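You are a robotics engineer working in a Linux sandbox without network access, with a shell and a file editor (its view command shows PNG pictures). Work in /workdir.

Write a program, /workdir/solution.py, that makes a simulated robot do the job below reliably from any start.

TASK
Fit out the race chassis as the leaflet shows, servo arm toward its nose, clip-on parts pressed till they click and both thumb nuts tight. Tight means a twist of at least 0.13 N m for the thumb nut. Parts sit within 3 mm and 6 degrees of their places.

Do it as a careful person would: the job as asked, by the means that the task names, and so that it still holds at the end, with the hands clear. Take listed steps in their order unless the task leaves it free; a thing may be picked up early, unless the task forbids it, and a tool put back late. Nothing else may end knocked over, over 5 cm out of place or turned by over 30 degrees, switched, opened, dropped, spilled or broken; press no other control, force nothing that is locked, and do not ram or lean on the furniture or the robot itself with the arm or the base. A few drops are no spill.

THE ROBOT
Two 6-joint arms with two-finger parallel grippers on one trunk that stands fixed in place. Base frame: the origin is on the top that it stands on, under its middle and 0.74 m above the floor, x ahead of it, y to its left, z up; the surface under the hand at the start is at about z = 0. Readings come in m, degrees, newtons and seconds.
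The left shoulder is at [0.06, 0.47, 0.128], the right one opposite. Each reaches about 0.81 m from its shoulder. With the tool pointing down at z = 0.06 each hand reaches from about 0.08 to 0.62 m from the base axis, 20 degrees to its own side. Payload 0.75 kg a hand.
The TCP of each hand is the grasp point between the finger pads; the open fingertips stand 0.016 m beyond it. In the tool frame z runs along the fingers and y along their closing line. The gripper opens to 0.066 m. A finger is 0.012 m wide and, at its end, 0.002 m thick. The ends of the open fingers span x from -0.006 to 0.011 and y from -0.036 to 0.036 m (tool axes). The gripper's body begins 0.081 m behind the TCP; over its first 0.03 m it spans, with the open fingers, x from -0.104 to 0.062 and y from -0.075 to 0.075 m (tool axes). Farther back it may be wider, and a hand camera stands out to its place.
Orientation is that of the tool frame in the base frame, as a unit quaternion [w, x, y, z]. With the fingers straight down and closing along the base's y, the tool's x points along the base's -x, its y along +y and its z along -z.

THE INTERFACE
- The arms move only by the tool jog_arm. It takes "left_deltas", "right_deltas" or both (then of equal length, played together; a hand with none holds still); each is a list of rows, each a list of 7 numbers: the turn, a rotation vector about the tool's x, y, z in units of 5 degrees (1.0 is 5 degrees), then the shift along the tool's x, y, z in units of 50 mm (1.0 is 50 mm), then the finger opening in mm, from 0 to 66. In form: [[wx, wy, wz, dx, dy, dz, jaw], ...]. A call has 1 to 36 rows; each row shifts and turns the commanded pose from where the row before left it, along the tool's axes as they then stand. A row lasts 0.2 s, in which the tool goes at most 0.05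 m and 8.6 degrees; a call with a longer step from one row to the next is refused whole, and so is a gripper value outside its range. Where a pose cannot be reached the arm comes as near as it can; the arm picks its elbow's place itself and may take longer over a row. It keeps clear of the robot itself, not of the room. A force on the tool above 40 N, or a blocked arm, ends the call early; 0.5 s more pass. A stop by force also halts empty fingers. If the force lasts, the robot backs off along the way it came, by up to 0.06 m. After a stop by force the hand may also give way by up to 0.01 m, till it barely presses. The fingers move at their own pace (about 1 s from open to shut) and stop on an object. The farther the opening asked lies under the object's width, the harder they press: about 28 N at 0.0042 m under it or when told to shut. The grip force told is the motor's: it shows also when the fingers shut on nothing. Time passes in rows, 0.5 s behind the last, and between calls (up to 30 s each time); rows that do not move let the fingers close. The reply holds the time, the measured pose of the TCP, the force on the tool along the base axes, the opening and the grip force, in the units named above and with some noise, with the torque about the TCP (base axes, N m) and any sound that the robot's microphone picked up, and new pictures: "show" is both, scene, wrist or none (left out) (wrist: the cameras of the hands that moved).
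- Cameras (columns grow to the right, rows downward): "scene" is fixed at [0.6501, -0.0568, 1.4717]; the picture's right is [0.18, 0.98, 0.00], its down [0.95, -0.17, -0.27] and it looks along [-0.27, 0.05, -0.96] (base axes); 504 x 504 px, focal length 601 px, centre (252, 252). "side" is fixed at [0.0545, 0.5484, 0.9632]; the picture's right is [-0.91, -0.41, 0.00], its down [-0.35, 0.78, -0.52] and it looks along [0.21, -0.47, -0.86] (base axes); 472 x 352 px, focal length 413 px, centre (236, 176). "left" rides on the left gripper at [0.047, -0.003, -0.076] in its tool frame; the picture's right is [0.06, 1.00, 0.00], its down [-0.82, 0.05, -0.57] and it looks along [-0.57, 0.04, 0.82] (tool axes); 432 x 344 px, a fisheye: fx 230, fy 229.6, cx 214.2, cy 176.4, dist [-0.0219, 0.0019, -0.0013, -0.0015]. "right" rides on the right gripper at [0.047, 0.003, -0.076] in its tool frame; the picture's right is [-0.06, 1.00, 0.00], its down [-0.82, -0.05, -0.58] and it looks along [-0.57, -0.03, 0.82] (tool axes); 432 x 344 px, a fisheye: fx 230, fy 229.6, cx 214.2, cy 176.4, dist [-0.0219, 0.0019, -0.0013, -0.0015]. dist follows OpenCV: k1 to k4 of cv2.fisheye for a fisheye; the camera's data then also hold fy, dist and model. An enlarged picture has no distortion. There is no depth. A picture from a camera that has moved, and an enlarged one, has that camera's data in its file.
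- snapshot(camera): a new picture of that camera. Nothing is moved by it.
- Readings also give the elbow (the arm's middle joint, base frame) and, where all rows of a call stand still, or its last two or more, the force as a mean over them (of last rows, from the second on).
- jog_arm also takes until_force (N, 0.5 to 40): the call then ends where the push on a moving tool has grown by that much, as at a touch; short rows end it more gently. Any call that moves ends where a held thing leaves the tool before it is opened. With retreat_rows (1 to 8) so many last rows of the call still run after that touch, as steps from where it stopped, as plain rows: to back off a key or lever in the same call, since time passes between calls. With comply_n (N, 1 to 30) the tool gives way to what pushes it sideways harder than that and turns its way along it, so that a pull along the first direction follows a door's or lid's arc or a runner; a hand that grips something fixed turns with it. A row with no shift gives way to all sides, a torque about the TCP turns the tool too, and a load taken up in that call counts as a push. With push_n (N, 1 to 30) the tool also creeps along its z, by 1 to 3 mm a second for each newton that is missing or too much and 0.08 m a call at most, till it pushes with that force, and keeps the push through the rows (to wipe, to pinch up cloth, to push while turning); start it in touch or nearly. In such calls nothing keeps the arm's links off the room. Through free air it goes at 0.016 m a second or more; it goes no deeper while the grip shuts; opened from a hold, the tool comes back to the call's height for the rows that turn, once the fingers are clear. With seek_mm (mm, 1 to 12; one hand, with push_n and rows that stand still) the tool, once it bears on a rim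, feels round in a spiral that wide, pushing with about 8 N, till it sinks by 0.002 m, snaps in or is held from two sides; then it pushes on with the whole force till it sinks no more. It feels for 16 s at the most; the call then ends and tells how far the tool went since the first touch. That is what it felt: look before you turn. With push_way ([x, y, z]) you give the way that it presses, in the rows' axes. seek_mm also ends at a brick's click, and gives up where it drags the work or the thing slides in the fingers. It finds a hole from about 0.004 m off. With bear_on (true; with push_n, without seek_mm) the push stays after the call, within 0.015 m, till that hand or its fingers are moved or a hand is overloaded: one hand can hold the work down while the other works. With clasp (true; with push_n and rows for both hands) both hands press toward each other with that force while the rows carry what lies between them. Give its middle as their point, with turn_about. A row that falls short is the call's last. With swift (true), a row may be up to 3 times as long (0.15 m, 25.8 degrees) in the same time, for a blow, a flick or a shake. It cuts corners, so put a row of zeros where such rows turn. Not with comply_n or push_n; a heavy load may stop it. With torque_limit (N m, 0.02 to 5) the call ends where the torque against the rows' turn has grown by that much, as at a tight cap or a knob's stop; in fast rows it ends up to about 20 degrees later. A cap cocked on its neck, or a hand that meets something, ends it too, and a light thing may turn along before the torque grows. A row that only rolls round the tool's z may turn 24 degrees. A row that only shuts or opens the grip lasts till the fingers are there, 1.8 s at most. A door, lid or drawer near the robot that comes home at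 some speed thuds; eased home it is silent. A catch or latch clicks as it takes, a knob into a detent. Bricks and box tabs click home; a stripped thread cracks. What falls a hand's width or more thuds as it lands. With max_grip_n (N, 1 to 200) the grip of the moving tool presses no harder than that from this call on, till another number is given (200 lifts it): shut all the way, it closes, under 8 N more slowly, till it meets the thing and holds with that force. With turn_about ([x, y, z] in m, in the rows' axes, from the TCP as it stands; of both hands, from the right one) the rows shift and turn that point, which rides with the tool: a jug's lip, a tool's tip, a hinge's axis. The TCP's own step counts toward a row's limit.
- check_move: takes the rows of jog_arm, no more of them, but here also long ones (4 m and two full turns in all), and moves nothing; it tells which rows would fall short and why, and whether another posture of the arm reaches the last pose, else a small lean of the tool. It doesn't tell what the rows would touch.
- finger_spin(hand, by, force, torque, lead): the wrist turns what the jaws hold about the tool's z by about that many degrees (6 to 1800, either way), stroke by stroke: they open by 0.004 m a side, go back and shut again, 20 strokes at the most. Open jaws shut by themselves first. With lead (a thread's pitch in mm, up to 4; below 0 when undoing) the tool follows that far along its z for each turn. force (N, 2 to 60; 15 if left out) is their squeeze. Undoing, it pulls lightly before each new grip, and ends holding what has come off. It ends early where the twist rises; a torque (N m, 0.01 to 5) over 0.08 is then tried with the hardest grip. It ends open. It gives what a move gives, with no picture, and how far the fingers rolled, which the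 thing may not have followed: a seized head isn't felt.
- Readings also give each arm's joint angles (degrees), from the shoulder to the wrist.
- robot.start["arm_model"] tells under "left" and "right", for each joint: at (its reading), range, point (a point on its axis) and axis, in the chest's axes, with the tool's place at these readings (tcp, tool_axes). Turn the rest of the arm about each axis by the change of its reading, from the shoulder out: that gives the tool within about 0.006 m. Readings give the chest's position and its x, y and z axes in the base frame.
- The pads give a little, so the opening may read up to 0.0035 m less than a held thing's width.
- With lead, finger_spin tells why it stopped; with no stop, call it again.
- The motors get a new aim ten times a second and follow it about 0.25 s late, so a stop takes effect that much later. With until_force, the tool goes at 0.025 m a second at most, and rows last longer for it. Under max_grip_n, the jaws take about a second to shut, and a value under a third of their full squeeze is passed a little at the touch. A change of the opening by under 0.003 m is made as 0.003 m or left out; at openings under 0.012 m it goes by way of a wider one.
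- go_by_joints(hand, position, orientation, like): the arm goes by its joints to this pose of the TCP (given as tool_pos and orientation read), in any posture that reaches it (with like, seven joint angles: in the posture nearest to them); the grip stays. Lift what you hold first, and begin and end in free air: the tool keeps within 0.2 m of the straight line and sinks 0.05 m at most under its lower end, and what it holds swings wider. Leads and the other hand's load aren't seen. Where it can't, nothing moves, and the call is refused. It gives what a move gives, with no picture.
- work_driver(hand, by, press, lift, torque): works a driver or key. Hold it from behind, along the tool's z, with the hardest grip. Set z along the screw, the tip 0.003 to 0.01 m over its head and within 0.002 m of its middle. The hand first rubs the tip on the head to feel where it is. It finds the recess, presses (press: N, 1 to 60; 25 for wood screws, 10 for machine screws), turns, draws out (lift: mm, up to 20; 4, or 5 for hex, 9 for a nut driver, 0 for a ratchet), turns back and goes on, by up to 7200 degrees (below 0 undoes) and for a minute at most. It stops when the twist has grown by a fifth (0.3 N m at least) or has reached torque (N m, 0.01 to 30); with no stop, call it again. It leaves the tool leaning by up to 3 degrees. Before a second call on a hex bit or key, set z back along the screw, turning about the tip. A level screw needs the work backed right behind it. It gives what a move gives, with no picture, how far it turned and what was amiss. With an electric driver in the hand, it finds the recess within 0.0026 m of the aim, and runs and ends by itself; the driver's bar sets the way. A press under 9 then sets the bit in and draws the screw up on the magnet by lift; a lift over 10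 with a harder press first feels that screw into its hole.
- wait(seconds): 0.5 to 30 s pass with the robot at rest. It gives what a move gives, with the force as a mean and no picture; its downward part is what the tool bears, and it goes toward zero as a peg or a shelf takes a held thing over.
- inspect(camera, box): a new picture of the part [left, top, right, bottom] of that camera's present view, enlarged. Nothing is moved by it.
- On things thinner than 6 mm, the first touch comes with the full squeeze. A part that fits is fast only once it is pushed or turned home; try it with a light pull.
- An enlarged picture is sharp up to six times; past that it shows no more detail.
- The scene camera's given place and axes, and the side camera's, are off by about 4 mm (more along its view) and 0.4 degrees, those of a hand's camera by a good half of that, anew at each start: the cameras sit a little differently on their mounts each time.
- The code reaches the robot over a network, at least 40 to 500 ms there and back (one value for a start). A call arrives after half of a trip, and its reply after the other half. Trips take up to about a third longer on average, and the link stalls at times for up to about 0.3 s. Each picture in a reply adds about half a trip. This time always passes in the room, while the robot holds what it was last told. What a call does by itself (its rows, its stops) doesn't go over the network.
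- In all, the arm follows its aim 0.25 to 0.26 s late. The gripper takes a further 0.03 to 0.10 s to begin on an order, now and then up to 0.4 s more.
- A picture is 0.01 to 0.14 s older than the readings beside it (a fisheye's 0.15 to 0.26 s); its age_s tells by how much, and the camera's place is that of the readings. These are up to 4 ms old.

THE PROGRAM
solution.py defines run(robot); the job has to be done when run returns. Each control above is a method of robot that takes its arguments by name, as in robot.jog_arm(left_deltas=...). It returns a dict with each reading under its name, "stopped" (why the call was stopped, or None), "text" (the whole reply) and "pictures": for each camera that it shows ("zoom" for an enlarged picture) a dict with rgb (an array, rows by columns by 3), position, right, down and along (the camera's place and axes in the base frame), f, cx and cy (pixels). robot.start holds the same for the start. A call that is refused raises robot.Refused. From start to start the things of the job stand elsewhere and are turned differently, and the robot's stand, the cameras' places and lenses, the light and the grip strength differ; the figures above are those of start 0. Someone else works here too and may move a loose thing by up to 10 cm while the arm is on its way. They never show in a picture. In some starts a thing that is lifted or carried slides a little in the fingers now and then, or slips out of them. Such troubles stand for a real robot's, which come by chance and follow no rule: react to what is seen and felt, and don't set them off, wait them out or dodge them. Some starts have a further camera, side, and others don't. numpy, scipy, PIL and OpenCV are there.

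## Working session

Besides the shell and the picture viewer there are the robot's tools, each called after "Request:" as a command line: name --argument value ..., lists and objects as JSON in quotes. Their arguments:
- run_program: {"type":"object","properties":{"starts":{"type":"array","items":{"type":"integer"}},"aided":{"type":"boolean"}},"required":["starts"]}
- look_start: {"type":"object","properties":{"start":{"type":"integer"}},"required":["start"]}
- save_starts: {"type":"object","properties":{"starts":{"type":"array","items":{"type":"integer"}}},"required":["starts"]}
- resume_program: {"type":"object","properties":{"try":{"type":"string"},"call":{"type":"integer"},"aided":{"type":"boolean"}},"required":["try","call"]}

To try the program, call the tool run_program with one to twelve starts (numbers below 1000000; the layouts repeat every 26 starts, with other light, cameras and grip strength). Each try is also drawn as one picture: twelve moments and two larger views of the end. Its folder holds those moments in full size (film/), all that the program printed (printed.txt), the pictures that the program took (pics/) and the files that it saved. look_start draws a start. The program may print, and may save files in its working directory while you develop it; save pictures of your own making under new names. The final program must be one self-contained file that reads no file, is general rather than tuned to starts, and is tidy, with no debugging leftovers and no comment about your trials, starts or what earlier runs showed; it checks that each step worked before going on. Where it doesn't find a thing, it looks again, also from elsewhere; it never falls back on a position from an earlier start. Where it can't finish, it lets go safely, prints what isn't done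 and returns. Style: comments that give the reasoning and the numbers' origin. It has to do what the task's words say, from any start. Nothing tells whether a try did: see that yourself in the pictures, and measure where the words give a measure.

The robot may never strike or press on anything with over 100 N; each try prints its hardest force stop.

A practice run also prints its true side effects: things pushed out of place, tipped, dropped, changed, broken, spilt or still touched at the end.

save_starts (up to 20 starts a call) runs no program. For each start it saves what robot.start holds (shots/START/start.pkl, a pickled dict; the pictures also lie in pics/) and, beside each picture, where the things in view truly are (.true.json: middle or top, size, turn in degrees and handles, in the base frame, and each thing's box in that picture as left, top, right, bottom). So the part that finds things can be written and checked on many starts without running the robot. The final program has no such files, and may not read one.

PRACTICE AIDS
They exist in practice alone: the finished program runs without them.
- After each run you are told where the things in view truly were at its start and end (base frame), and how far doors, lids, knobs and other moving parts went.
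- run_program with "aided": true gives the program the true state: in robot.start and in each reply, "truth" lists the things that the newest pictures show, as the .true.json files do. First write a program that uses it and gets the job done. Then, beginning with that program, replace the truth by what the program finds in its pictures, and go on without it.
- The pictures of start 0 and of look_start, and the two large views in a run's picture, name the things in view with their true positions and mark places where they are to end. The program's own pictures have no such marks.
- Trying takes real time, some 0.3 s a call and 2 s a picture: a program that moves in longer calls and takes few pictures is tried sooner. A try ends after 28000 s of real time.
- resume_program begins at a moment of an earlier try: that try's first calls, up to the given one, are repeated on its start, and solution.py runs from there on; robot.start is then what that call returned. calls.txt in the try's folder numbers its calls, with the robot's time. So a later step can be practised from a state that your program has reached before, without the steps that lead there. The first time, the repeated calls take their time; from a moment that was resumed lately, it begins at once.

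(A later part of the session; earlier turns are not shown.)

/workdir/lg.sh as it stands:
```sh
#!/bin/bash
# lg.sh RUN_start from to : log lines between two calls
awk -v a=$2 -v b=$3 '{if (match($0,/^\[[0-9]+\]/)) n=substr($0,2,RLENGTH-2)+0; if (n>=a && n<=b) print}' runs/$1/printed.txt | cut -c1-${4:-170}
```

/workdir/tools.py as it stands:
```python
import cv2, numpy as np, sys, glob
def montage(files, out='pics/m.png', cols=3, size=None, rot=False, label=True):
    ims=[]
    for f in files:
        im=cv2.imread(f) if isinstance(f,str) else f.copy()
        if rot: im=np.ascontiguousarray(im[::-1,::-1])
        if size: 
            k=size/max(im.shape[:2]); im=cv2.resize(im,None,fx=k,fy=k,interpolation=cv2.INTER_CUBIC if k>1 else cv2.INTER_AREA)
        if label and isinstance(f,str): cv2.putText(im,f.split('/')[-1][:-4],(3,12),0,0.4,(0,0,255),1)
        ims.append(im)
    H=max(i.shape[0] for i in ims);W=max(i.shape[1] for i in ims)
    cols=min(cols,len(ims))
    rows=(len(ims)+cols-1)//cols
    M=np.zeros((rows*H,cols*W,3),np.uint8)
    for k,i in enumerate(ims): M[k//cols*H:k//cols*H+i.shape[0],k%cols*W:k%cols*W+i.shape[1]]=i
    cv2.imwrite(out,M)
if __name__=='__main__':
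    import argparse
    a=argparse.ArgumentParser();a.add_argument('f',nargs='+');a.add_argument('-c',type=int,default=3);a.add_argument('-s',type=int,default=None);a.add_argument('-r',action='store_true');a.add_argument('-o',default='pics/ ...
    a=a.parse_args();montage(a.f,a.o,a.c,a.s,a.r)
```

```bash
cd /workdir && cat src/f_arm.py
```

```text
# ----------------------------------------------------------------------------
# The arms
# ----------------------------------------------------------------------------

# Lengths of the links, from robot.start["arm_model"].
UPPER_ARM, FOREARM, WRIST = np.array([59.55, 0, 300]), 300.0, 199.8
# The joints' ranges less a margin. The elbow keeps 25 degrees away from full stretch, because
# nearer to it the robot follows its rows badly.
JOINTS_LOW = np.array([-165, -98, 36, -110, 8, -168])
JOINTS_HIGH = np.array([165, 66, 170, 110, 122, 168])
# Torque for each degree that a joint trails its aim (N m), from pressing on the table.
JOINT_STIFFNESS = np.radians([43, 265, 227, 10.4, 37, 10.4])
OPEN = 66.0
TIP = np.array([0, 0, 16.0])
# At this height of the TCP a held part passes 20 mm over the chassis' rear tower.
TRAVEL_HEIGHT = 170.0


class Stopped(Exception):
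    """A move ended before its last row."""


def upright(yaw):
    """The tool's turn with the fingers straight down; at yaw 0 the camera is on the robot's side."""
    return turn(Z * yaw) @ turn(Y * 180)


class Arm:
    """One arm. Its readings differ from the true joints by offsets that are found by sight."""

    def __init__(self, robot, name, sounds):
        self.robot, self.name, self.side = robot, name, -1 if name == 'left' else 1
        start = robot.start
        self.shoulder = 1000 * np.add(start['arm_model'][name]['point'][1], start['chest position'])
        self.offsets = np.zeros(6)
        self.lens = start['pictures'][name]
        self.mount = inv(self.read_pose(start)) @ camera_pose(self.lens)
        self.told_mount = self.mount.copy()
        self.take_in(start)
        self.aim, self.jaw, self.in_step = self.reading.copy(), OPEN, False
        self.trim, self.sounds = np.zeros((2, 6)), sounds

    # Kinematics

    def chain(self, q):
        """The tool's pose, and a point on each joint's axis with the axis itself."""
        T, points, axes = shift(*self.shoulder), [], []
        spin = Z * self.side
        links = [(0, 0, 0), (0, 0, 0), UPPER_ARM, (0, 0, FOREARM), (0, 0, 0), (0, 0, 0)]
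        for link, axis, degrees in zip(links, [spin, Y, Y, spin, Y, spin], q):
            T = T @ shift(*link) @ turn(axis * degrees)
            points.append(T[:3, 3])
            axes.append(T[:3, :3] @ axis)
        return T @ shift(z=WRIST), np.array(points), np.array(axes)

    def place(self, q):
        return self.chain(q)[0]

    def rates(self, q, point=(0, 0, 0)):
        """Turn and shift of a point of the tool for one degree of each joint."""
        T, points, axes = self.chain(q)
        return np.c_[axes, np.cross(axes, apply(T, point) - points) * math.radians(1)].T

    def solve(self, T, slack=0.0):
        """The joints, elbow up, that give this pose; None if it is out of reach."""
        x, y, z = apply(T, (0, 0, -WRIST)) - self.shoulder
        reach, upper = math.hypot(x, y, z), length(UPPER_ARM)
        bend = (reach ** 2 - upper ** 2 - FOREARM ** 2) / (2 * upper * FOREARM)
        # With the wrist right over the shoulder, the waist could stand any way.
        if abs(bend) >= 1 or math.hypot(x, y) < 60 - 3 * slack:
            return None
        kink = math.degrees(math.atan2(UPPER_ARM[0], UPPER_ARM[2]))
        rise = math.acos((reach ** 2 + upper ** 2 - FOREARM ** 2) / (2 * reach * upper))
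        waist = math.degrees(math.atan2(y, x))
        shoulder = math.degrees(math.atan2(math.hypot(x, y), z) - rise) - kink
        elbow = math.degrees(math.acos(bend)) + kink
        W = inv(turn(Z * waist) @ turn(Y * (shoulder + elbow))) @ T
        roll, pitch, twist = np.degrees([math.atan2(W[1, 2], W[0, 2]), math.acos(min(W[2, 2], 1)),
                                         math.atan2(W[2, 1], -W[2, 0])])
        q = np.array([waist * self.side, shoulder, elbow, roll * self.side, pitch, twist * self.side])
        return q if (q > JOINTS_LOW - slack).all() and (q < JOINTS_HIGH + slack).all() else None

    # Readings

    def read_pose(self, reply):
        w, x, y, z = reply[self.name + '_orientation']
        return pose(Rotation.from_quat([x, y, z, w]).as_matrix(),
                    np.multiply(reply[self.name + '_tool_pos'], 1000))

    def take_in(self, reply):
        # The joints are told to 0.1 degree only; the tool's pose gives the next digit.
        q = np.delete(reply[self.name + '_joint angles'], 2)
        J = self.rates(q) / 0.04
        error = gap(self.read_pose(reply), self.place(q)) / 0.04
        self.reading = q + np.linalg.solve(J.T @ J + np.eye(6) / 0.04 ** 2, J.T @ error)
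        self.width, self.squeeze = 1000 * reply[self.name + '_gripper_width'], reply[self.name + '_grip_force']
        self.reply = reply  # DEBUG

    @property
    def joints(self):
        return self.reading + self.offsets

    @property
    def tool(self):
        return self.place(self.joints)

    @property
    def eye(self):
        return self.tool @ self.mount

    # Sight

    def zoom(self, point, size):
        """An enlarged picture of about size mm round a point."""
        lens, local = self.lens, apply(inv(self.eye), point)
        off_axis = math.radians(angle(local, Z))
        off_axis *= np.polyval([*lens['dist'][::-1], 1], off_axis ** 2)
        pixel = (lens['cx'], lens['cy']) + lens['f'] * off_axis * unit(local[:2])
        height, width = lens['rgb'].shape[:2]
        half = np.clip(lens['f'] * math.atan2(size / 2, length(local)), width / 12, height / 2)
        pixel = np.clip(pixel, half, (width - half, height - half))
        reply = self.robot.inspect(camera=self.name, box=[int(v) for v in (*pixel - half, *pixel + half)])
        return Picture(reply['pictures']['zoom'], self.eye)

    def viewpoint(self, point, distance, yaw, slant):
        """The tool pose that shows a point in the clear, just ahead of the open fingers.

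        The line of sight runs slant degrees from straight down, toward the heading yaw.
        """
        sight = turn(Y * -16)[:3, 2]
        T = upright(yaw) @ turn(Y * (16 - slant))
        return shift(*(point - apply(T, self.mount[:3, 3] + sight * distance))) @ T

    # Moves

    def call(self, control, **arguments):
        reply = getattr(self.robot, control)(**arguments)
        self.take_in(reply)
        self.sounds += re.findall('snap|pop', reply.get('heard') or '')
        return reply

    def idle_aim(self):
        """The aim at which the joints carry the arm and no more; at any other, they creep."""
        return self.reading + self.lead(self.joints).mean(0)

    def lose_step(self, why):
        """After a stop the robot holds the arm where it is, and counts further rows from there."""
        self.aim, self.in_step = self.idle_aim(), False
        raise Stopped(why)

    def set_aim(self, aim):
        """A short step by the joints. It is more exact than a row, and rows add up from it."""
        T = self.place(aim)
        x, y, z, w = Rotation.from_matrix(T[:3, :3]).as_quat()
        try:
            reply = self.call('go_by_joints', hand=self.name, position=(T[:3, 3] / 1000).tolist(),
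                              orientation=[float(v) for v in (w, x, y, z)],
                              like=np.insert(aim, 2, 0).tolist())
        except self.robot.Refused:
            return self.play([aim], hold=1)
        self.aim, self.in_step = aim, True
        if reply['stopped']:
            self.lose_step(reply['stopped'])

    def play(self, aims, jaw=None, hold=0, **options):
        """Leads the aim through these joint readings, in rows that jog_arm takes."""
        self.jaw = self.jaw if jaw is None else float(np.clip(jaw, 0, OPEN))
        steps, q, T = [], self.aim, self.place(self.aim)
        pending = list(aims)
        pending += (pending[-1:] or [q]) * hold
        while pending:
            T_next = self.place(pending[0])
            step = inv(T) @ T_next
            if length(step[:3, 3]) > 49 or length(turn_of(step)) > 8.5:
                pending.insert(0, (q + pending[0]) / 2)
                continue
            q, T = pending.pop(0), T_next
            steps.append((q, [*(turn_of(step) / 5), *(step[:3, 3] / 50), self.jaw]))
        for first in range(0, len(steps), 36):
            batch = steps[first:first + 36]
            rows = [[float(v) for v in row] for _, row in batch]
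            reply = self.call('jog_arm', **{self.name + '_deltas': rows}, **options)
            self.aim = batch[-1][0].copy()
            if reply['stopped'] or 'out of reach' in reply['text']:
                self.lose_step(reply['stopped'] or 'out of reach')

    def lead(self, q):
        """How far the aim has to lie from joints that are falling (row 0) or rising (row 1).

        Measured by rocking each joint: the shoulder's sag and friction grow with the reach.
        """
        reach = length(apply(self.place(q), (0, 0, -WRIST))[:2] - self.shoulder[:2])
        sag = np.array([0, 0.06 - 0.0031 * reach, -0.3, 0, 0, 0])
        friction = np.array([0.15, 0.35 + 0.0019 * reach, 0.38, 0.15, 0.19, 0.1])
        return np.array([sag - friction, sag + friction]) + self.trim

    def aim_for(self, q, q_before):
        """The aim that brings the joints from q_before to q against their friction."""
        rising = (1 + np.clip((q - q_before) / 0.05, -1, 1)) / 2
        low, high = self.lead(q)
        return q - self.offsets + low + (high - low) * rising

    def learn_lead(self, asked):
        """Notes how far each joint that was asked to move, in free air, trails its aim."""
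        surplus = self.aim - self.reading - self.lead(self.joints)
        if self.reading[2] < JOINTS_LOW[2] + 2:
            return
        if np.abs(surplus).min(0).max() > 2:
            # That is more than friction: the robot's command isn't what it is taken to be.
            self.lose_step('the arm fell behind')
        surplus = np.clip(surplus, -0.6, 0.6)
        for j in np.flatnonzero(np.abs(asked) > 0.05):
            k = int(asked[j] > 0)
            self.trim[k, j] += 0.4 * surplus[k, j]
            self.trim[1 - k, j] += 0.15 * surplus[k, j]

    def follow(self, path, jaw=None, hold=1, free=True):
        path = [self.joints] + path
        # The way that each joint goes is judged over the last few rows.
        aims = [self.aim_for(q, path[max(0, k - 3)]) for k, q in enumerate(path[1:])]
        # The robot may leave out steps of under half a degree; a brief roll makes it take them.
        self.play(aims[:-1] + [aims[-1] + (0, 0, 0, 0, 0, 1.2), aims[-1]], jaw, hold)
        if free:
            self.learn_lead(path[-1] - path[max(0, len(path) - 5)])

    def line(self, T, start=None, pace=12.0):
        """Joints along the straight line to T, at most pace mm or half as many degrees apart."""
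        start = self.tool if start is None else start
        step = gap(T, start)
        count = math.ceil(max(length(step[3:]), 2 * length(step[:3]), 0.1) / pace)
        path = [self.solve(nudge(start, step * k / count, start[:3, 3]), slack=10)
                for k in range(1, count + 1)]
        if any(q is None for q in path):
            raise Stopped('out of reach')
        return path

    def glide(self, T, pace=12.0, jaw=None, hold=1, free=True):
        """Moves the tool along a straight line to T."""
        self.follow(self.line(T, pace=pace), jaw, hold, free)

    def settle(self, T, point=TIP, within=0.5, tries=8):
        """Works off what friction has left of the way to T, judged at a point of the tool."""
        trim = self.trim.copy()
        for _ in range(tries):
            error = gap(T, self.tool, point)
            if length(error[3:5]) < within and abs(error[5]) < 2.5 * within and length(error[:3]) < 0.7:
                return
            if length(error[3:]) > 8 or length(error[:3]) > 4:
                self.glide(T)
            else:
                q, before = self.line(T)[-1], self.joints
                self.set_aim(self.aim_for(q, before))
                self.learn_lead(q - before)
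        if length(gap(T, self.tool, point)[3:]) > 2:
            # Something is in the way, and what seemed to be friction was contact.
            self.trim = trim

    def raised(self, T, height, pivot=(0, 0, 0), elbow=0):
        """T lifted to this height; where the elbow would have to stretch, the tool leans outward."""
        T = shift(z=max(0.0, height - T[2, 3])) @ T
        axis = np.cross(unit((T[:3, 3] - self.shoulder) * (1, 1, 0)), Z)
        for lean in itertools.chain(range(0, 50, 2), range(-2, -30, -2)):
            leaning = nudge(T, np.r_[axis * lean, 0, 0, 0], apply(T, pivot))
            q = self.solve(leaning)
            if q is not None and q[2] > elbow:
                return leaning
        raise Stopped('out of reach')

    def lift(self, height):
        self.glide(self.raised(self.tool, self.tool[2, 3] + height), pace=6, free=False)

    def standing(self, tip, roll):
        """The tool as upright as the reach allows, its tips at a point and its last joint at roll."""
        bearing = math.degrees(math.atan2(*(tip - self.shoulder)[1::-1]))
        for lean in range(50):
            T = shift(*tip) @ upright(bearing) @ turn(Y * -lean) @ shift(*-TIP)
            if self.solve(T) is not None:
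                return T @ turn(Z * roll)
        return shift(*tip)

    def sweep(self, T, height):
        """Joints that lead across to above T, at about this height."""
        start = self.joints
        way = self.solve(self.raised(T, height)) - start
        count = math.ceil(np.abs(way / (3, 3, 4, 5, 5, 7)).max()) + 2
        path = [start + way * (1 - math.cos(math.pi * k / count)) / 2 for k in range(1, count + 1)]
        # Joints that turn evenly may let the tool dip on the way.
        return [q if self.place(q)[2, 3] > height - 10
                else self.solve(self.raised(self.place(q), height - 10)) for q in path]

    def travel(self, T, jaw=None, height=TRAVEL_HEIGHT):
        """Goes up to a safe height, across, and straight down to T."""
        if self.tool[2, 3] < height - 10:
            self.glide(self.raised(self.tool, height), pace=20, hold=0, free=False)
        if not self.in_step:
            self.ease()
        self.follow(self.sweep(T, height), jaw, hold=2)
        if T[2, 3] < height - 0.1:
            self.glide(T, pace=15, hold=2)

    def yield_to(self, q, force, point):
        """How far the joints give when a point of the tool presses with this force (N, base axes)."""
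        torque = self.rates(q, point)[3:].T @ force / math.radians(1) / 1000
        return torque / JOINT_STIFFNESS

    def sinking_aim(self, q):
        """The aim at which a tool that comes from above stops at these joints."""
        return self.aim_for(q, self.solve(shift(z=4) @ self.place(q), slack=20))

    def press(self, T, force, point, pace=3.0):
        """Moves on to T, and there builds up a downward force at a point of the tool.

        The aims allow for each joint's give, so that the push has no sideways part.
        """
        path = [self.joints] + self.line(T, pace=pace)
        aims = [self.aim_for(q, path[0]) for q in path[1:]]
        aims[-1] = self.sinking_aim(path[-1])
        give, steps = self.yield_to(path[-1], -Z * force, point), math.ceil(force / 4)
        self.play(aims + [aims[-1] + give * (k + 1) / steps for k in range(steps)], hold=1)

    def ease(self, bearing=False):
        """Takes the load off the joints, so that the hand neither creeps nor springs when it lets go.

        bearing: their friction still leans downward, since a slight pull would undo a clip.
        """
        self.set_aim(self.sinking_aim(self.joints) if bearing else self.idle_aim())

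    def roll(self, to, **options):
        """Turns the last joint alone, in one call; upward is clockwise from above."""
        twists = np.linspace(self.aim[5], to * self.side - self.offsets[5], 37)[1:]
        self.play([np.r_[self.aim[:5], twist] for twist in twists], **options)

    def set_jaw(self, jaw, limit=200):
        self.play([self.aim], jaw, hold=2, max_grip_n=limit)
```

```bash
cd /workdir && ./lg.sh 032_start27 290 450; echo; echo =====; ./lg.sh 032_start37 500 640
```

```text
[291] in hand 0.8 [ 0.01  0.04 -0.04 -0.21 -0.27  0.06]  28.8
[296] in hand 0.86 [ 0.07  0.1   0.07  0.19 -0.04 -0.14]  28.8
[297] chassis 0.69 477 [ 0.03  0.02 -0.11 -0.53 -0.38  0.16]
[306] over seat [ 0.   -0.2   0.01  0.34  0.01  7.89]
[307] in hand 0.84 [-0.02  0.07 -0.04  0.06 -0.02 -0.09]  28.8
[308] chassis 0.66 483 [ 0.    0.06 -0.02  0.15  0.05 -0.39]
[317] over seat [-0.08  0.13  0.07 -0.46 -0.06  3.87]
[318] pressed 2 [-0.5  -0.24  0.02  0.33 -1.69  2.95] [ 7.  -8.7 11.8] []
[319] pressed 6 [-0.47 -0.5  -0.03  0.5  -1.58  2.18] [  8.9 -15.2  15.7] []
[320] pressed 10 [ 0.4  -0.93 -0.48  0.23  0.95  0.65] [-0.2 -4.7 13.5] []
[321] pressed 14 [ 0.52 -1.11 -0.64  0.19  1.3   0.58] [ 2.5 -9.6 16.1] []
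[322] pressed 18 [ 0.75 -1.24 -0.63 -0.11  1.45  0.31] [-2.8 -3.6 15.6] ['snap']
[326] chassis 0.71 697 [ 0.01  0.05  0.03 -0.05  0.08 -0.17]
[327] sits 0.77 0.37 0.21 0.32
[331] plan cover left seat 0.27 lean -10.0 pad [ 0.  0. 11.] w 37.7 ground -0.73 tilts 0.79 10.33
[334] hover 0.79 [-0.98  0.54 -0.3   0.51 -0.2   0.19]
[338] at grasp [-0.06 -0.04  0.11 -0.18 -0.11 -0.03]
[340] width 36.8 37.7 32.6
[342] in hand 0.76 [ 1.19 -2.93  0.22 -0.2  -0.17  1.15] SLID 36.8
[347] in hand 0.69 [-0.83  1.73 -0.14 -0.01 -0.17 -0.19]  36.8
[348] chassis 0.64 647 [ 0.09  0.03 -0.03 -0.08  0.45  0.77]
[352] over seat [ 0.04 -0.18 -0.02  0.24  0.25 22.61]
[353] in hand 0.67 [-0.01 -0.06  0.05 -0.    0.02 -0.02]  36.8
[354] chassis 0.64 633 [0.16 0.01 0.02 0.23 0.18 0.  ]
[355] over seat [ 0.08  0.22  0.34 -0.26  0.31 17.77]
[356] pressed 2 [ 0.1  -0.14  0.02 -0.09  0.6   0.45] [0.4 0.5 6.3] []
[357] pressed 6 [ 0.04 -0.12  0.08 -0.09  0.55  0.14] [-2.5  7.8  7.7] []
[358] pressed 10 [-0.09 -0.23 -0.05 -0.17  0.79  0.05] [ 1.7 -3.9 12.9] []
[359] pressed 14 [ 0.03 -0.23 -0.29 -0.37  0.96  0.05] [-2.2  1.7 12.6] []
[360] pressed 18 [-0.01 -0.51 -0.3  -0.08  0.33 -1.28] [ 2.7 -8.9 16.3] ['snap']
[364] chassis 0.67 679 [-0.14 -0.05 -0.02 -0.07 -0.02 -0.11]
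[365] sits 0.82 0.69 -0.08 0.86
[369] plan servo arm left seat 0.44 lean 5.0 pad [0.  0.  6.5] w 16.0 ground -1.88 tilts 4.63 5.2
[372] hover 0.75 [ 0.02  0.06  0.23 -0.59  0.85  0.24]
[375] at grasp [-0.11  0.01 -0.19  0.22  0.32  1.03]
[377] width 14.5 16.0 32.9
[379] in hand 0.75 [ 0.1   0.18 -0.16 -0.1  -0.29 -0.03]  14.5
[384] in hand 0.82 [ 0.12  0.07 -0.09 -0.07 -0.05  0.03]  14.5
[385] chassis 0.85 302 [-0.04  0.07 -0.04  0.55  0.08 -0.37]
[387] over seat [-0.02 -0.05 -0.07 -0.    0.51  8.78]
[388] in hand 0.82 [-0.05  0.12 -0.11  0.01  0.04  0.03]  14.5
[389] chassis 0.84 283 [-0.01  0.13  0.02 -0.3   0.55 -0.4 ]
[390] over seat [0.1  0.04 0.05 0.01 0.22 5.85]
[391] pressed 2 [-0.23 -0.07 -0.03 -0.11 -0.29  0.76] [ 2.5 -4.2 11.5] []
[392] pressed 6 [-0.15 -0.01 -0.03 -0.23  0.05  0.75] [-0.9 -0.2 11.9] []
[393] pressed 10 [ 0.04  0.01 -0.04 -0.12  0.22  0.35] [  7.5 -13.3  18.7] []
[394] pressed 14 [ 0.09 -0.31 -0.45  0.1   0.6  -0.28] [ 5.9 -8.9 19.2] []
[395] pressed 18 [ 0.4  -0.35 -0.52  0.01  1.34 -2.77] [ 0.8 -3.2 17.1] []
[397] in hand 0.79 [ 0.16  2.97 -3.4   0.84  0.54 -2.93] SLID 14.5
[398] chassis 0.83 279 [ 0.03 -0.02  0.03  0.17 -0.46  0.28]
[398] seated 1.27 0.19 3.89
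[407] top press left 6 [-0.12 -0.17 -0.12  0.99 -0.87  1.86] [  8.3 -12.5  18.9] []
[408] top press left 12 [ 0.06 -0.14 -0.14  0.58 -0.59  1.75] [ 3.3 -2.8 16.5] []
[409] top press left 17 [ 0.09 -0.2  -0.11  0.23  0.28  0.87] [ 1.1 -0.7 18.7] ['snap']
[413] chassis 0.72 789 [-0.13 -0.12 -0.04 -0.03  0.05 -0.16]
[414] sits 0.51 0.59 -0.04 2.11
[418] chassis 0.72 879 [ 0.1   0.03  0.03 -0.23 -0.32  0.38]
[419] sits 0.42 0.68 -0.34 0.5
[423] chassis 0.69 564 [ 0.02 -0.12 -0.01  0.09  0.28 -0.28]
[424] sits 0.47 0.28 -0.3 0.58
[428] chassis 0.69 605 [ 0.27 -0.17  0.03 -0.46 -0.06  0.65]
[436] identify ['servo arm'] servo arm 0.79 [333.65   8.07  72.96] 0.08
[436]    way 0.79 False 0.09 11.76
[439] plan motor right seat 1.46 lean 0.0 pad [ 0.   0.  17.5] w 36.0 ground -0.68 tilts 0.44 0.27
[443] hover 0.8 [ 0.11 -0.32 -0.14  0.24  0.18 -0.6 ]
[446] at grasp [ 0.09  0.    0.09  0.27 -0.2   0.23]
[448] width 35.2 36.0 33.5
[450] in hand 0.8 [-0.2  -0.15  0.06 -0.11 -0.24 -0.46]  35.2

=====
[500] pressed 2 [ 0.1   0.03  0.33  0.17 -0.19 -1.81] [3.  6.4 8.6] []
[502] in hand 0.8 [-0.02 -0.36 -0.01  0.01  0.01 -0.03]  35.0
[503] chassis 0.7 354 [-0.05 -0.02  0.3   0.22  0.12 -0.5 ]
[503] seated 0.26 -1.38 0.31
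[507] chassis 0.71 415 [-0.01 -0.01 -0.07  0.2  -0.45 -0.22]
[508] sits 0.83 0.23 -1.98 0.26
[512] plan heat sink right seat 0.53 lean 5.0 pad [ 0.  0. 25.] w 44.0 ground -1.39 tilts 4.88 5.08
[515] hover 0.74 [ 0.12  0.13 -0.1  -0.26  0.67  0.49]
[517] at grasp [ 0.08 -0.11  0.14 -0.22  0.31  0.26]
[519] width 43.0 44.0 30.0
[521] in hand 0.73 [ 0.05 -0.06  0.09  0.07 -0.17  0.25]  43.0
[526] in hand 0.66 [-0.01 -0.2  -0.04 -0.13  0.    0.02]  43.0
[527] chassis 0.74 385 [-0.02  0.07  0.17  0.2   0.7  -0.32]
[536] over seat [-0.07  0.06 -0.01 -0.4  -0.35 27.55]
[537] in hand 0.64 [-0.16 -0.02  0.   -0.    0.03 -0.01]  43.0
[538] chassis 0.73 400 [-0.01  0.08  0.01 -0.3  -0.5  -0.8 ]
[541] over seat [ 0.08  0.06  0.22 -0.16  0.35 24.64]
[542] pressed 2 [ 0.27 -0.13  0.04  0.37  0.76  2.05] [ 5.1 10.1 15.2] []
[543] pressed 6 [ 0.3  -0.08  0.08  0.34  0.78  1.95] [ 6.7  9.6 16.4] []
[544] pressed 10 [ 0.45  0.11 -0.09  0.09  0.79  1.87] [ 1.6  1.8 16.1] []
[545] pressed 14 [ 0.58  0.09  0.03 -0.3   0.46  0.85] [ 0.9  0.6 15.1] ['snap']
[549] chassis 0.78 451 [-0.01 -0.03 -0.01  0.16  0.42  1.1 ]
[550] sits 0.66 0.2 0.06 0.14
[555] plan battery right seat 4.91 lean -20.0 pad [ 0.   0.  21.5] w 47.0 ground -2.53 tilts 19.84 19.96
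[558] hover 0.8 [ 0.76 -0.05 -0.    0.41  0.37  0.53]
[564] at grasp [-0.2   0.34 -0.36 -1.09 -1.59 -0.57]
[566] width 46.5 47.0 30.2
[568] in hand 0.8 [-0.83  0.13 -0.3   0.49 -0.06 -0.19]  46.5
[572] in hand 0.77 [-0.04 -0.12  0.03 -0.04  0.   -0.03]  46.5
[573] chassis 0.69 234 [-0.08  0.05 -0.15  0.68 -0.11  0.78]
[578] over seat [-0.02  0.04  0.07 -0.   -0.12 12.32]
[579] in hand 0.78 [ 0.08  0.08 -0.02  0.04 -0.    0.01]  46.5
[580] chassis 0.64 248 [ 0.01 -0.02  0.02 -0.09  0.08 -0.61]
[587] over seat [ 0.12  0.08 -0.05 -0.11  0.18 10.  ]
[588] pressed 2 [-0.05 -0.06  0.07  0.2  -0.39 -0.27] [2.8 6.7 8.9] []
[589] pressed 7 [ 0.59  0.76 -0.07 -0.12 -0.12 -0.72] [ 8.1 15.7 16.9] []
[591] in hand 0.8 [ 0.36 -0.84 -0.08 -0.6  -0.02  0.46]  46.5
[592] chassis 0.65 256 [ 0.    0.12 -0.16 -0.13 -0.38  0.32]
[592] seated 0.99 -1.18 0.32
[596] chassis 0.71 318 [ 0.04  0.    0.08  0.32  0.04 -0.12]
[597] sits 0.82 0.71 -1.42 0.71
brace: there is no way to take it; trying again
[607] spot grey [560.77 232.53  15.  ] 1775 True 1.11
[614] identify ['brace'] brace 0.72 [551.95 191.63   4.62] 62.47
[614]    way 0.7 False 112.06 51.86
brace: there is no way to take it; trying again
[619] spot grey [565.33 113.53  15.  ] 3677 True 0.38
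[626] identify ['brace'] brace 0.48 [555.86 134.05   7.75] 9.91
[626] spot grey [560.28 232.12  15.  ] 1881 True 1.05
[634] identify ['brace'] brace 0.71 [552.79 191.16   3.45] 62.07
[634]    way 0.7 False 112.51 52.51
brace: there is no way to take it; trying again
[639] spot grey [565.42 113.25  15.  ] 3604 True 0.4
```

```bash
cd /workdir && cat src/j_bench.py
```

```text
# ----------------------------------------------------------------------------
# The bench: finding out where everything is. That is done with the hand cameras; the fixed
# ones are too far off to show the small parts well, and only tell where something has fallen.
# ----------------------------------------------------------------------------

class Trouble(Exception):
    """A step didn't work, and has to be tried anew."""


class GivenUp(Exception):
    """The job can't be finished."""


def obstacle(*solids):
    return Shape([prism(outline, low, high, 'any', axis, edges='') for outline, low, high, axis in solids])


TABLE = obstacle((rect(2000, 2000), -50, 0, 2))
POLE = obstacle((disc(110), 0, 45, 2), (rect(60, 60), 0, 900, 2))
ARM_FOOT = obstacle((disc(220), 0, 45, 2), (disc(160), 45, 220, 2))
# From the chassis: the leaflet on its stand behind the jig (a wedge that keeps the hand's
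# body off it), the wiring chart at the far left, and the back wall.
FURNITURE = obstacle(([(205, 45), (275, 280), (370, 45)], -235, 270, 1),
                     (rect(230, 320, at=(225, 750)), 0, 270, 2), (rect(100, 2000, at=(460, 0)), 0, 900, 2))
BOARDS = [Shape([box(x, y, 0, 6, 'brass', edges='high')], 4) for x, y in [(270, 160), (320, 176)]]

# Middles of the pictures that cover the boards, and then the bench round them, from the chassis.
NEAR_TILES = [(x, y * side) for side in (1, -1) for x, y in [(-55, 260), (125, 260), (125, 420), (-55, 420)]]
FAR_TILES = [(x, y * side) for side in (-1, 1) for x, y in
             [(170, 520), (20, 520), (-120, 520), (240, 350), (-190, 270), (-200, 90), (200, 90)]]


@functools.cache
def fingers(jaw):
    return Shape(finger_pieces(jaw))


def fingers_of(arm):
    return fingers(round(arm.width)), arm.tool


def unlikeliness(spot, part):
    """How badly a patch's size suits a part. A patch that is cut off may be any amount too small."""
    if spot.colour != part.colour:
        return np.inf
    excess = math.log(spot.area / part.area)
    misfit = abs(excess) if spot.whole else 0.7 + max(excess, -0.3 * excess)
    # Labels and shadows also pass for grey, so the coloured parts are settled first.
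    return misfit + 0.3 * (spot.colour == 'grey')


class Bench:
    def __init__(self, robot):
        self.robot, self.sounds = robot, []
        self.arms = [Arm(robot, 'left', self.sounds), Arm(robot, 'right', self.sounds)]
        self.frame, self.chassis = Shape(chassis_pieces(), 3), None
        self.parts, self.boards, self.active = kit(), [], self.arms[1]
        self.outlooks, self.surveyed = {}, []

    def note(self, *words):  # DEBUG
        pass  # DEBUG
    show = keep = note  # DEBUG

    # What is known

    def place_of(self, part):
        return part.T if part.seat is None else self.chassis @ part.seat

    def objects(self, but=None):
        """The chassis and the parts, each as a shape with its pose."""
        return [(self.frame, self.chassis)] + [(p.shape, self.place_of(p)) for p in self.parts
                                               if p is not but and self.place_of(p) is not None]

    def near(self, point, but=None):
        return [(shape, T) for shape, T in self.objects(but)
                if length(apply(T, shape.middle) - point) < 130 + shape.radius]

    def obstacles(self, but=None, ground=0.0):
        """All that a hand must keep off; ground lifts the table and the boards."""
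        return ([(shape, shift(z=ground) @ T) for shape, T in [(TABLE, pose())] + self.boards]
                + [(POLE, pose()), (FURNITURE, shift(*self.chassis[:2, 3]))]
                + [(ARM_FOOT, shift(*arm.shoulder[:2])) for arm in self.arms] + self.objects(but))

    def missing(self):
        return [part for part in self.parts if self.place_of(part) is None]

    # Getting a view

    def use(self, arm):
        """Only one arm at a time is out over the bench."""
        if self.active is not arm:
            self.park(self.active)
        self.active = arm
        return arm

    @staticmethod
    def park(arm):
        arm.travel(shift(210, -450 * arm.side, 250) @ upright(0), jaw=OPEN)

    def arm_for(self, point):
        return min(self.arms, key=lambda arm: length(point - arm.shoulder))

    def face(self, arm, point, distance, slant, heading):
        """Brings the camera to bear on a point from this heading (0: from the shoulder), or near it."""
        things, bearing = self.obstacles(), math.degrees(math.atan2(*(point - arm.shoulder)[1::-1]))
        for off, more in sorted(grid(steps(160, 20), steps(30, 10)), key=lambda c: abs(c[0]) + 2.5 * abs(c[1])):
            T = arm.viewpoint(point, distance, bearing + heading + off, slant + more)
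            hand = apply(T, hand_points(OPEN))
            # Parts that aren't found yet stand 50 mm high at the most.
            if arm.solve(T) is not None and hand[:, 2].min() > 58 and clearance(hand, things) > 9:
                # A short way beyond the chassis' ends needs no detour upward.
                stay_low = (length(gap(T, arm.tool)[3:]) < 200
                            and min(abs(U[1, 3] - self.chassis[1, 3]) for U in (T, arm.tool)) > 250)
                self.use(arm).travel(T, OPEN, min(TRAVEL_HEIGHT, T[2, 3]) if stay_low else TRAVEL_HEIGHT)
                return True
        return False

    def pictures_of(self, arm, point, size, distance, slant, headings):
        return [arm.zoom(point, size) for heading in headings if self.face(arm, point, distance, slant, heading)]

    # The chassis and the boards

    def find_chassis(self, arm):
        """Looks over the middle of the bench, and from elsewhere if the chassis isn't there."""
        for y, yaw, slant in [(0, 55, 40), (0, 30, 30), (-120, 55, 40), (120, 55, 40)]:
            point = np.array([340, y, CHASSIS_HEIGHT])
            T = arm.viewpoint(point, 400, yaw * arm.side, slant)
            if arm.solve(T) is None:
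                continue
            arm.travel(T, OPEN)
            picture = arm.zoom(point, 600)
            yaws = range(0, 360, 5) if self.chassis is None else turn_of(self.chassis)[2] + steps(10, 5)
            found = search(self.frame, [shift(*point) @ turn(Z * a) for a in yaws],
                           grid(steps(100, 4), steps(160, 4), [0]), [picture.overhead(point, 760, 1.25)],
                           2.5, stride=3)
            seen = max((fit(self.frame, T, [picture], 12, (3, 3, 3, 10, 10, 10)) for _, T in found),
                       key=lambda f: f.support)
            self.note('overview', arm.name, seen.support, seen.T[:3, 3])  # DEBUG
            if seen.support > 0.5:
                return picture, seen
        raise Trouble("the chassis can't be found")

    def calibrate(self):
        """Looks at the chassis from all round with both hands, and fits the arms to what they see."""
        sightings = []

        def add(arm, picture, seen):
            sightings.append((arm, arm.reading, inv(picture.frame) @ seen.T, seen.information))
            self.chassis = calibrate(self.arms, seen.T if self.chassis is None else self.chassis,
                                     self.frame.middle, sightings)

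        for arm in self.arms:
            add(arm, *self.find_chassis(self.use(arm)))
            own = -arm.side
            for k, (yaw, slant, distance, y) in enumerate(CALIBRATION_VIEWS):
                points = [self.chassis[:3, 3] + (-inward / 3, (y + inward) * own, 10) for inward in range(0, 161, 20)]
                for point in points:
                    T = arm.viewpoint(point, distance, yaw * own, slant)
                    if arm.solve(T) is not None:
                        arm.travel(T)
                        picture = arm.zoom(point, 260)
                        guess = slide(self.frame, self.chassis, picture, point, 75 if k < 3 else 30)
                        seen = fit(self.frame, guess, [picture], 14, (3, 3, 3, 10, 10, 10))
                        self.note('cal', arm.name, seen.support)  # DEBUG
                        if seen.support > 0.5:
                            add(arm, picture, seen)
                        break

    def find_board(self, arm):
        """The board on this arm's side of the chassis, if there is one."""
        point = np.r_[self.chassis[:2, 3] + (10, -315 * arm.side), 6]
        for heading in (0, 50, -50):
            for picture in self.pictures_of(arm, point, 460, 400, 20, [heading]):
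                plan, fits = picture.overhead(point, 640, 1.25), []
                for board in BOARDS:
                    poses = [shift(*point[:2]) @ turn(Z * a) for a in steps(30, 2.5)]
                    for _, T in search(board, poses, grid(steps(90, 3), steps(90, 3), [0]), [plan], 2.5, keep=2):
                        fits.append((fit(board, T, [picture], 10, (0.5, 0.5, 5, 9, 9, 1), [fingers_of(arm)]), board))
                seen, board = max(fits, key=lambda f: weight_of(f[0]))
                self.note('board', seen.support, BOARDS.index(board), gap(seen.T, shift(*point[:2])))  # DEBUG
                self.show([picture], board, seen.T)  # DEBUG
                if seen.support > 0.45:
                    return [(board, shift(*seen.T[:2, 3]) @ turn(Z * turn_of(seen.T)[2]))]
        return []

    def look_at_chassis(self, arm, part, also_hiding=()):
        """Renews the chassis' pose, as this camera sees it from where it is now."""
        seat = apply(self.chassis, part.seats[0][:3, 3])
        point = seat + unit((arm.eye[:3, 3] - seat) * (1, 1, 0)) * 15
        picture = arm.zoom(point, 190)
        others = [fingers_of(arm), *also_hiding] + self.near(seat)[1:]
        seen = fit(self.frame, self.chassis, [picture], 9, (0.25, 0.25, 0.5, 1.5, 1.5, 1), others)
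        if seen.support < 0.55:
            # The chassis has some play on its jig, and the jig lies loose.
            poses = [self.chassis @ turn(Z * a) for a in steps(5, 1)]
            for _, T in search(self.frame, poses, grid(steps(14, 1), steps(14, 1), [0]), [picture], 0.9, others):
                again = fit(self.frame, T, [picture], 9, (0.25, 0.25, 1.5, 3, 3, 1), others)
                seen = again if again.support > seen.support + 0.05 else seen
        self.note('chassis', seen.support, round(seen.count), gap(seen.T, self.chassis, part.seats[0][:3, 3]))  # DEBUG
        self.show([picture], self.frame, seen.T, others)  # DEBUG
        self.keep('chassis', part.name, self.chassis, picture)  # DEBUG
        self.chassis = seen.T
        return picture

    # The parts

    def spots_at(self, place):
        """The patches in one picture of 270 mm round a place on the bench."""
        point = np.r_[place[:2], 15]
        arm, spots = self.arm_for(point), []
        for picture in self.pictures_of(arm, point, 270, 320, 20, [0]):
            spots += spots_in(picture, silhouette(picture, [(self.frame, self.chassis), fingers_of(arm)], 4), 15)
            self.show([picture], None, None)  # DEBUG
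            self.keep('tile', picture, arm.tool, self.chassis)  # DEBUG
        return spots

    def in_range(self, point):
        """Whether a point lies on the bench's bare top; other things, and a green mat, lie beyond."""
        x, y = point[:2] - self.chassis[:2, 3]
        return point[0] > -20 and x < 330 and -600 < y < 540

    def explains(self, spot):
        """Whether a patch belongs to a part that is found already."""
        eye = spot.picture.frame[:3, 3]
        behind = spot.picture.on_level(spot.picture.project(spot.place), -5)
        return any(shape.hides(apply(inv(T), eye), apply(inv(T), [behind]), grow=2)[0]
                   for shape, T in self.objects()[1:])

    def identify(self, arm, point, parts, reach, aloft=False):
        """Takes a close look at a point, and notes which of these parts lies there, and how."""
        radius = max(part.shape.radius for part in parts)

        def look(headings):
            return self.pictures_of(arm, point, 2 * (radius + reach) + 20, 150 + radius, 32, headings)

        pictures = look((-45, 45))
        if not pictures:
            return None
        others, fits = self.near(point, parts[0]), []
        # Most parts lie flat, so that is tried for all of them before anything else.
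        for stages, part in itertools.product((slice(1), slice(1, None)), parts):
            fits += [(seen, part) for seen in recognise(part, pictures, point, reach, others, aloft, stages)]
            seen, part = max(fits, key=lambda f: weight_of(f[0]))
            if seen.support > part.clear + 0.15:
                break
        self.note('identify', [p.name for p in parts], part.name, seen.support, apply(seen.T, part.shape.middle), tilt_of(seen.T))  # DEBUG
        self.keep('identify', [p.name for p in parts], point, reach, pictures, part.name, seen.T)  # DEBUG
        if seen.support < part.clear:
            self.show(pictures, part.shape, seen.T)  # DEBUG
            return None
        seen, in_doubt = which_way(part, seen.T, pictures, others)
        if in_doubt:
            pictures += look((135, -135))
            seen, _ = which_way(part, seen.T, pictures, others)
        self.note('   way', seen.support, in_doubt, tilt_of(seen.T), turn_of(seen.T)[2])  # DEBUG
        self.show(pictures, part.shape, seen.T)  # DEBUG
        part.is_at(seen.T)
        part.seen_by = {arm}
        return part

    def search_at(self, places, patience):
        """Looks over these places, and then closely at the patches that may be missing parts."""
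        spots = [spot for place in places for spot in self.spots_at(place)]
        centres, tried = [place[:2] for place in places], []
        while spots and self.missing():
            def rank(spot):
                return (min(unlikeliness(spot, part) for part in self.missing())
                        + 0.25 * (self.arm_for(spot.place) is not self.active))

            spot = min(spots, key=rank)
            if rank(spot) > patience:
                return
            spots.remove(spot)
            if not self.in_range(spot.place) or self.explains(spot) or any(
                    length(spot.place - place) < 15 for place in tried):
                continue
            if not spot.whole and min(length(spot.place[:2] - centre) for centre in centres) > 60:
                centres.append(spot.place[:2])
                spots += self.spots_at(spot.place) if len(centres) < len(places) + 6 else []
                continue
            kinds = {part.name: part for part in self.missing()[::-1]}.values()
            parts = sorted((part for part in kinds if unlikeliness(spot, part) < rank(spot) + 0.7),
                           key=lambda part: unlikeliness(spot, part))
            # The less of a part a patch covers, the farther it may lie from its middle.
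            reach = 9 + parts[0].shape.radius * (0.25 + max(0.0, 0.8 - spot.area / parts[0].area))
            self.note('spot', spot.colour, spot.place, round(spot.area), spot.whole, rank(spot))  # DEBUG
            if not self.identify(self.arm_for(spot.place), spot.place, parts, reach):
                tried.append(spot.place)

    def take_stock(self):
        middle = self.chassis[:2, 3]
        self.boards = [board for arm in self.arms[::-1] for board in self.find_board(arm)]
        self.search_at([middle + tile for tile in NEAR_TILES], 1.6)

    def look_on_seat(self, arm, part):
        point = apply(self.chassis @ part.seats[0], part.shape.middle + Z * part.entry / 2)
        if self.face(arm, point, 150 + part.shape.radius, 32, 0):
            self.look_at_chassis(arm, part)
        return self.identify(arm, point, [part], 12, aloft=True)

    def survey(self):
        """The fixed cameras' pictures of the chassis and its jig, with both hands out of the way."""
        self.park(self.active)
        corners, pictures = apply(self.chassis, grid((-160, 160), (-250, 220), (-28, 70))), []
        for name, data in self.robot.start['pictures'].items():
            if name in ('scene', 'side'):
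                whole = Picture(data, camera_pose(data))
                pixels = np.clip(whole.project(corners), 0, whole.size).astype(int)
                box = self.outlooks.setdefault(name, np.r_[pixels.min(0), pixels.max(0)].tolist())
                if min(box[2] - box[0], box[3] - box[1]) > 40:
                    data = self.robot.inspect(camera=name, box=box)['pictures']['zoom']
                    pictures.append(Picture(data, camera_pose(data)))
        return pictures

    def resting_places(self, part, picture, pixel):
        """Points on a line of sight, 20 mm apart or more; first those at which a part is borne."""
        points = np.array([picture.on_level(pixel, height) for height in range(125, 4, -3)])
        sunk = points - Z * np.ptp(part.shape.corners, axis=0).min() / 2
        things, places = [(TABLE, pose())] + self.boards + self.objects(part), []
        gaps = np.array([clearance(point[None], things) for point in sunk])
        for point in points[np.argsort(np.maximum(np.abs(gaps), 2), kind='stable')]:
            if all(length(point - place) > 20 for place in places):
                places.append(point)
        return places[:3]

    def look_on_chassis(self, part):
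        """Looks closely at what has changed on the chassis and its jig since the part was taken."""
        clues = []
        for before, after in zip(self.surveyed, self.survey()):
            # The chassis shows how far off the camera's told place is.
            guess = slide(self.frame, self.chassis, before, self.chassis[:3, 3], 21)
            seen = fit(self.frame, guess, [before], 8, (0.5, 0.5, 1, 5, 5, 2), self.objects()[1:])
            after.frame = self.chassis @ inv(seen.T) @ before.frame
            grain = length(after.frame[:3, 3] - self.chassis[:3, 3]) / after.f
            self.keep('survey', part.name, before, after, self.chassis)  # DEBUG
            for weight, pixel in changes(before, after):
                places = self.resting_places(part, after, pixel)
                clues += [(weight * grain ** 2 * 0.4 ** rank, place) for rank, place in enumerate(places)]
        tried = []
        for weight, place in sorted(clues, key=lambda clue: -clue[0]):
            if part.T is None and len(tried) < 5 and all(length(place - other) > 12 for other in tried):
                tried.append(place)
                self.note('clue', round(weight), place)  # DEBUG
                self.identify(self.arm_for(place), place, [part], 10 + part.shape.radius / 3, aloft=True)

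    def look_for(self, part):
        """Searches where a part was last seen, then round there, then all over the bench."""
        middle, rounds = self.chassis[:2, 3], []
        if part.last_seen is not None:
            last = part.last_seen[:2]
            if length(part.last_seen - apply(self.chassis @ part.seats[0], part.shape.middle)) < 20:
                self.look_on_seat(self.active, part)
            rounds = [[last], list(last + grid((-90, 90), (-90, 90))), list(middle + NEAR_TILES)]
        if part.T is None and part.dropped:
            self.look_on_chassis(part)
        for places in rounds + [[middle + tile] for tile in FAR_TILES] + [list(middle + NEAR_TILES)]:
            if part.T is None:
                self.search_at(places, 1.6)
        if part.T is None and not part.dropped:
            # It may have fallen unnoticed, or have been laid on the jig.
            part.dropped = True
            self.look_for(part)
        if part.T is None:
            raise GivenUp(f"the {part.name} can't be found")
```

```bash
cd /workdir && ./lg.sh 032_start37 20 200 | grep -v "^\[[0-9]*\] cal" | head -90; cat sv.py; ls runs/032_start37 | head -20; ls runs/032_start37/v*.jpg | wc -l
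```

```text
[24] overview right 0.69 [375.04  46.09  41.71]
[42] board 0.85 1 [-0.23  0.22  1.76 20.16  0.82 -1.92]
[45] board 0.75 0 [ 0.12 -0.06  0.56 -1.8  -6.1  -0.37]
[62] spot yellow [ 451.56 -243.71   15.  ] 8424 True 0.01
[67] identify ['wing'] wing 0.67 [ 453.39 -240.1    19.98] 0.88
[67]    way 0.67 False 0.91 -178.94
[67] spot purple [ 367.1  -320.58   15.  ] 1443 True 0.04
[71] identify ['heat sink'] heat sink 0.8 [ 368.62 -325.5    20.64] 0.13
[71]    way 0.8 False 0.13 1.74
[71] spot red [ 292.67 -243.74   15.  ] 4423 True 0.08
[76] identify ['battery'] battery 0.84 [ 293.48 -242.78   16.3 ] 0.72
[76]    way 0.84 False 0.72 1.73
[76] spot green [418.73 416.29  15.  ] 837 True 0.27
[83] identify ['receiver'] receiver 0.81 [418.82 415.36  15.44] 0.34
[83]    way 0.81 False 0.33 70.43
[83] spot red [244.41 376.23  15.  ] 393 True 0.03
[87] identify ['servo arm'] servo arm 0.81 [243.81 376.64  13.51] 0.16
[87]    way 0.81 False 0.16 127.94
[87] spot blue [322.66 431.03  15.  ] 2196 True 0.04
[92] identify ['cover'] cover 0.76 [320.97 432.27  17.77] 11.42
[92]    way 0.76 False 11.44 113.27
[92] spot green [426.28 372.33  15.  ] 316 True 0.05
[96] identify ['nut'] nut 0.58 [425.94 374.56  14.27] 0.74
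[96]    way 0.58 False 0.74 0.74
[96] spot green [559.06 313.95  15.  ] 345 True 0.14
[100] identify ['nut'] nut 0.53 [562.54 314.77   8.67] 0.72
[100]    way 0.53 False 0.72 13.23
[100] spot blue [524.1  398.96  15.  ] 1060 True 0.19
[105] identify ['clamp'] clamp 0.65 [526.98 400.29  10.  ] 9.35
[110]    way 0.84 True 89.86 -66.07
[110] spot grey [460.24 303.11  15.  ] 1362 True 0.31
[114] identify ['fan', 'servo', 'speed controller'] fan 0.89 [459.85 302.85  12.89] 0.13
[114]    way 0.89 False 0.13 67.97
[114] spot grey [400.12 315.43  15.  ] 2156 True 0.36
[119] identify ['speed controller', 'servo', 'motor', 'brace'] speed controller 0.81 [396.76 315.84  18.15] 0.49
[119]    way 0.81 False 0.36 84.79
[119] spot grey [564.27 237.14  15.  ] 3488 True 0.44
[127] identify ['brace', 'motor', 'servo'] brace 0.52 [550.65 209.34  18.74] 55.31
[127]    way 0.47 False 70.68 83.43
[127] spot grey [ 284.45 -329.81   15.  ] 2700 True 0.66
[133] identify ['motor', 'servo'] motor 0.81 [ 277.2  -326.63   20.55] 1.58
[133]    way 0.81 False 1.9 1.79
[133] spot grey [ 591.7  -101.05   15.  ] 1108 True 0.76
[141] identify ['servo'] servo 0.32 [ 584.32 -117.63   22.71] 31.54
[144] spot grey [591.28 -40.47  15.  ] 1960 True 0.41
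[151] identify ['servo'] servo 0.39 [579.83 -44.04  32.18] 89.83
[151] spot grey [599.52  72.35  15.  ] 1918 True 0.64
[160] identify ['servo'] servo 0.29 [586.52  62.47  41.65] 82.25
[160] spot grey [580.16   0.6   15.  ] 1040 True 0.82
[168] identify ['servo'] servo 0.36 [568.21 -15.97  32.  ] 25.54
[168] spot grey [268.88 572.76  15.  ] 989 True 0.87
[174] identify ['servo'] servo 0.22 [272.88 576.81  22.13] 96.35
[174] spot grey [270.12 533.15  15.  ] 868 True 1.0
[178] identify ['servo'] servo 0.24 [268.39 531.55  34.04] 93.04
[178] spot grey [548.59 309.71  15.  ] 1324 False 1.08
[184] identify ['servo'] servo 0.14 [549.49 294.03  28.2 ] 37.71
[184] spot grey [360.61 309.74  15.  ] 1202 False 1.11
[188] identify ['servo'] servo 0.36 [384.57 315.98  28.99] 15.07
[193] spot grey [561.18 230.38  15.  ] 1535 True 0.43
[200] identify ['servo'] servo 0.31 [562.18 229.55  22.78] 88.31
import sys,glob,cv2
from tools import montage
run=sys.argv[1];run=sorted(glob.glob('runs/*'))[-1] if run=='-' else glob.glob(f'runs/{run}*')[0]
ids=[a for a in sys.argv[2:] if not a.startswith(('c','s'))];cols=[int(a[1:]) for a in sys.argv[2:] if a[0]=='c'] or [4];size=[int(a[1:]) for a in sys.argv[2:] if a[0]=='s'] or [None]
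F=[]
for a in ids:
    lo,hi=map(int,a.split('-')) if '-' in a else (int(a),int(a))
    F+=[f for f in sorted(glob.glob(run+'/v*.jpg')) if lo<=int(f.split('/v')[-1][:4])<=hi]
montage([cv2.imread(f) for f in F],cols=cols[0],size=size[0])
calls.txt
film
film.png
kept.pkl
log.pkl
pics
printed.txt
solution.py
v0042.jpg
v0045.jpg
v0047.jpg
v0049.jpg
v0051.jpg
v0053.jpg
v0056.jpg
v0058.jpg
v0060.jpg
v0062.jpg
v0066.jpg
v0067.jpg
234
```

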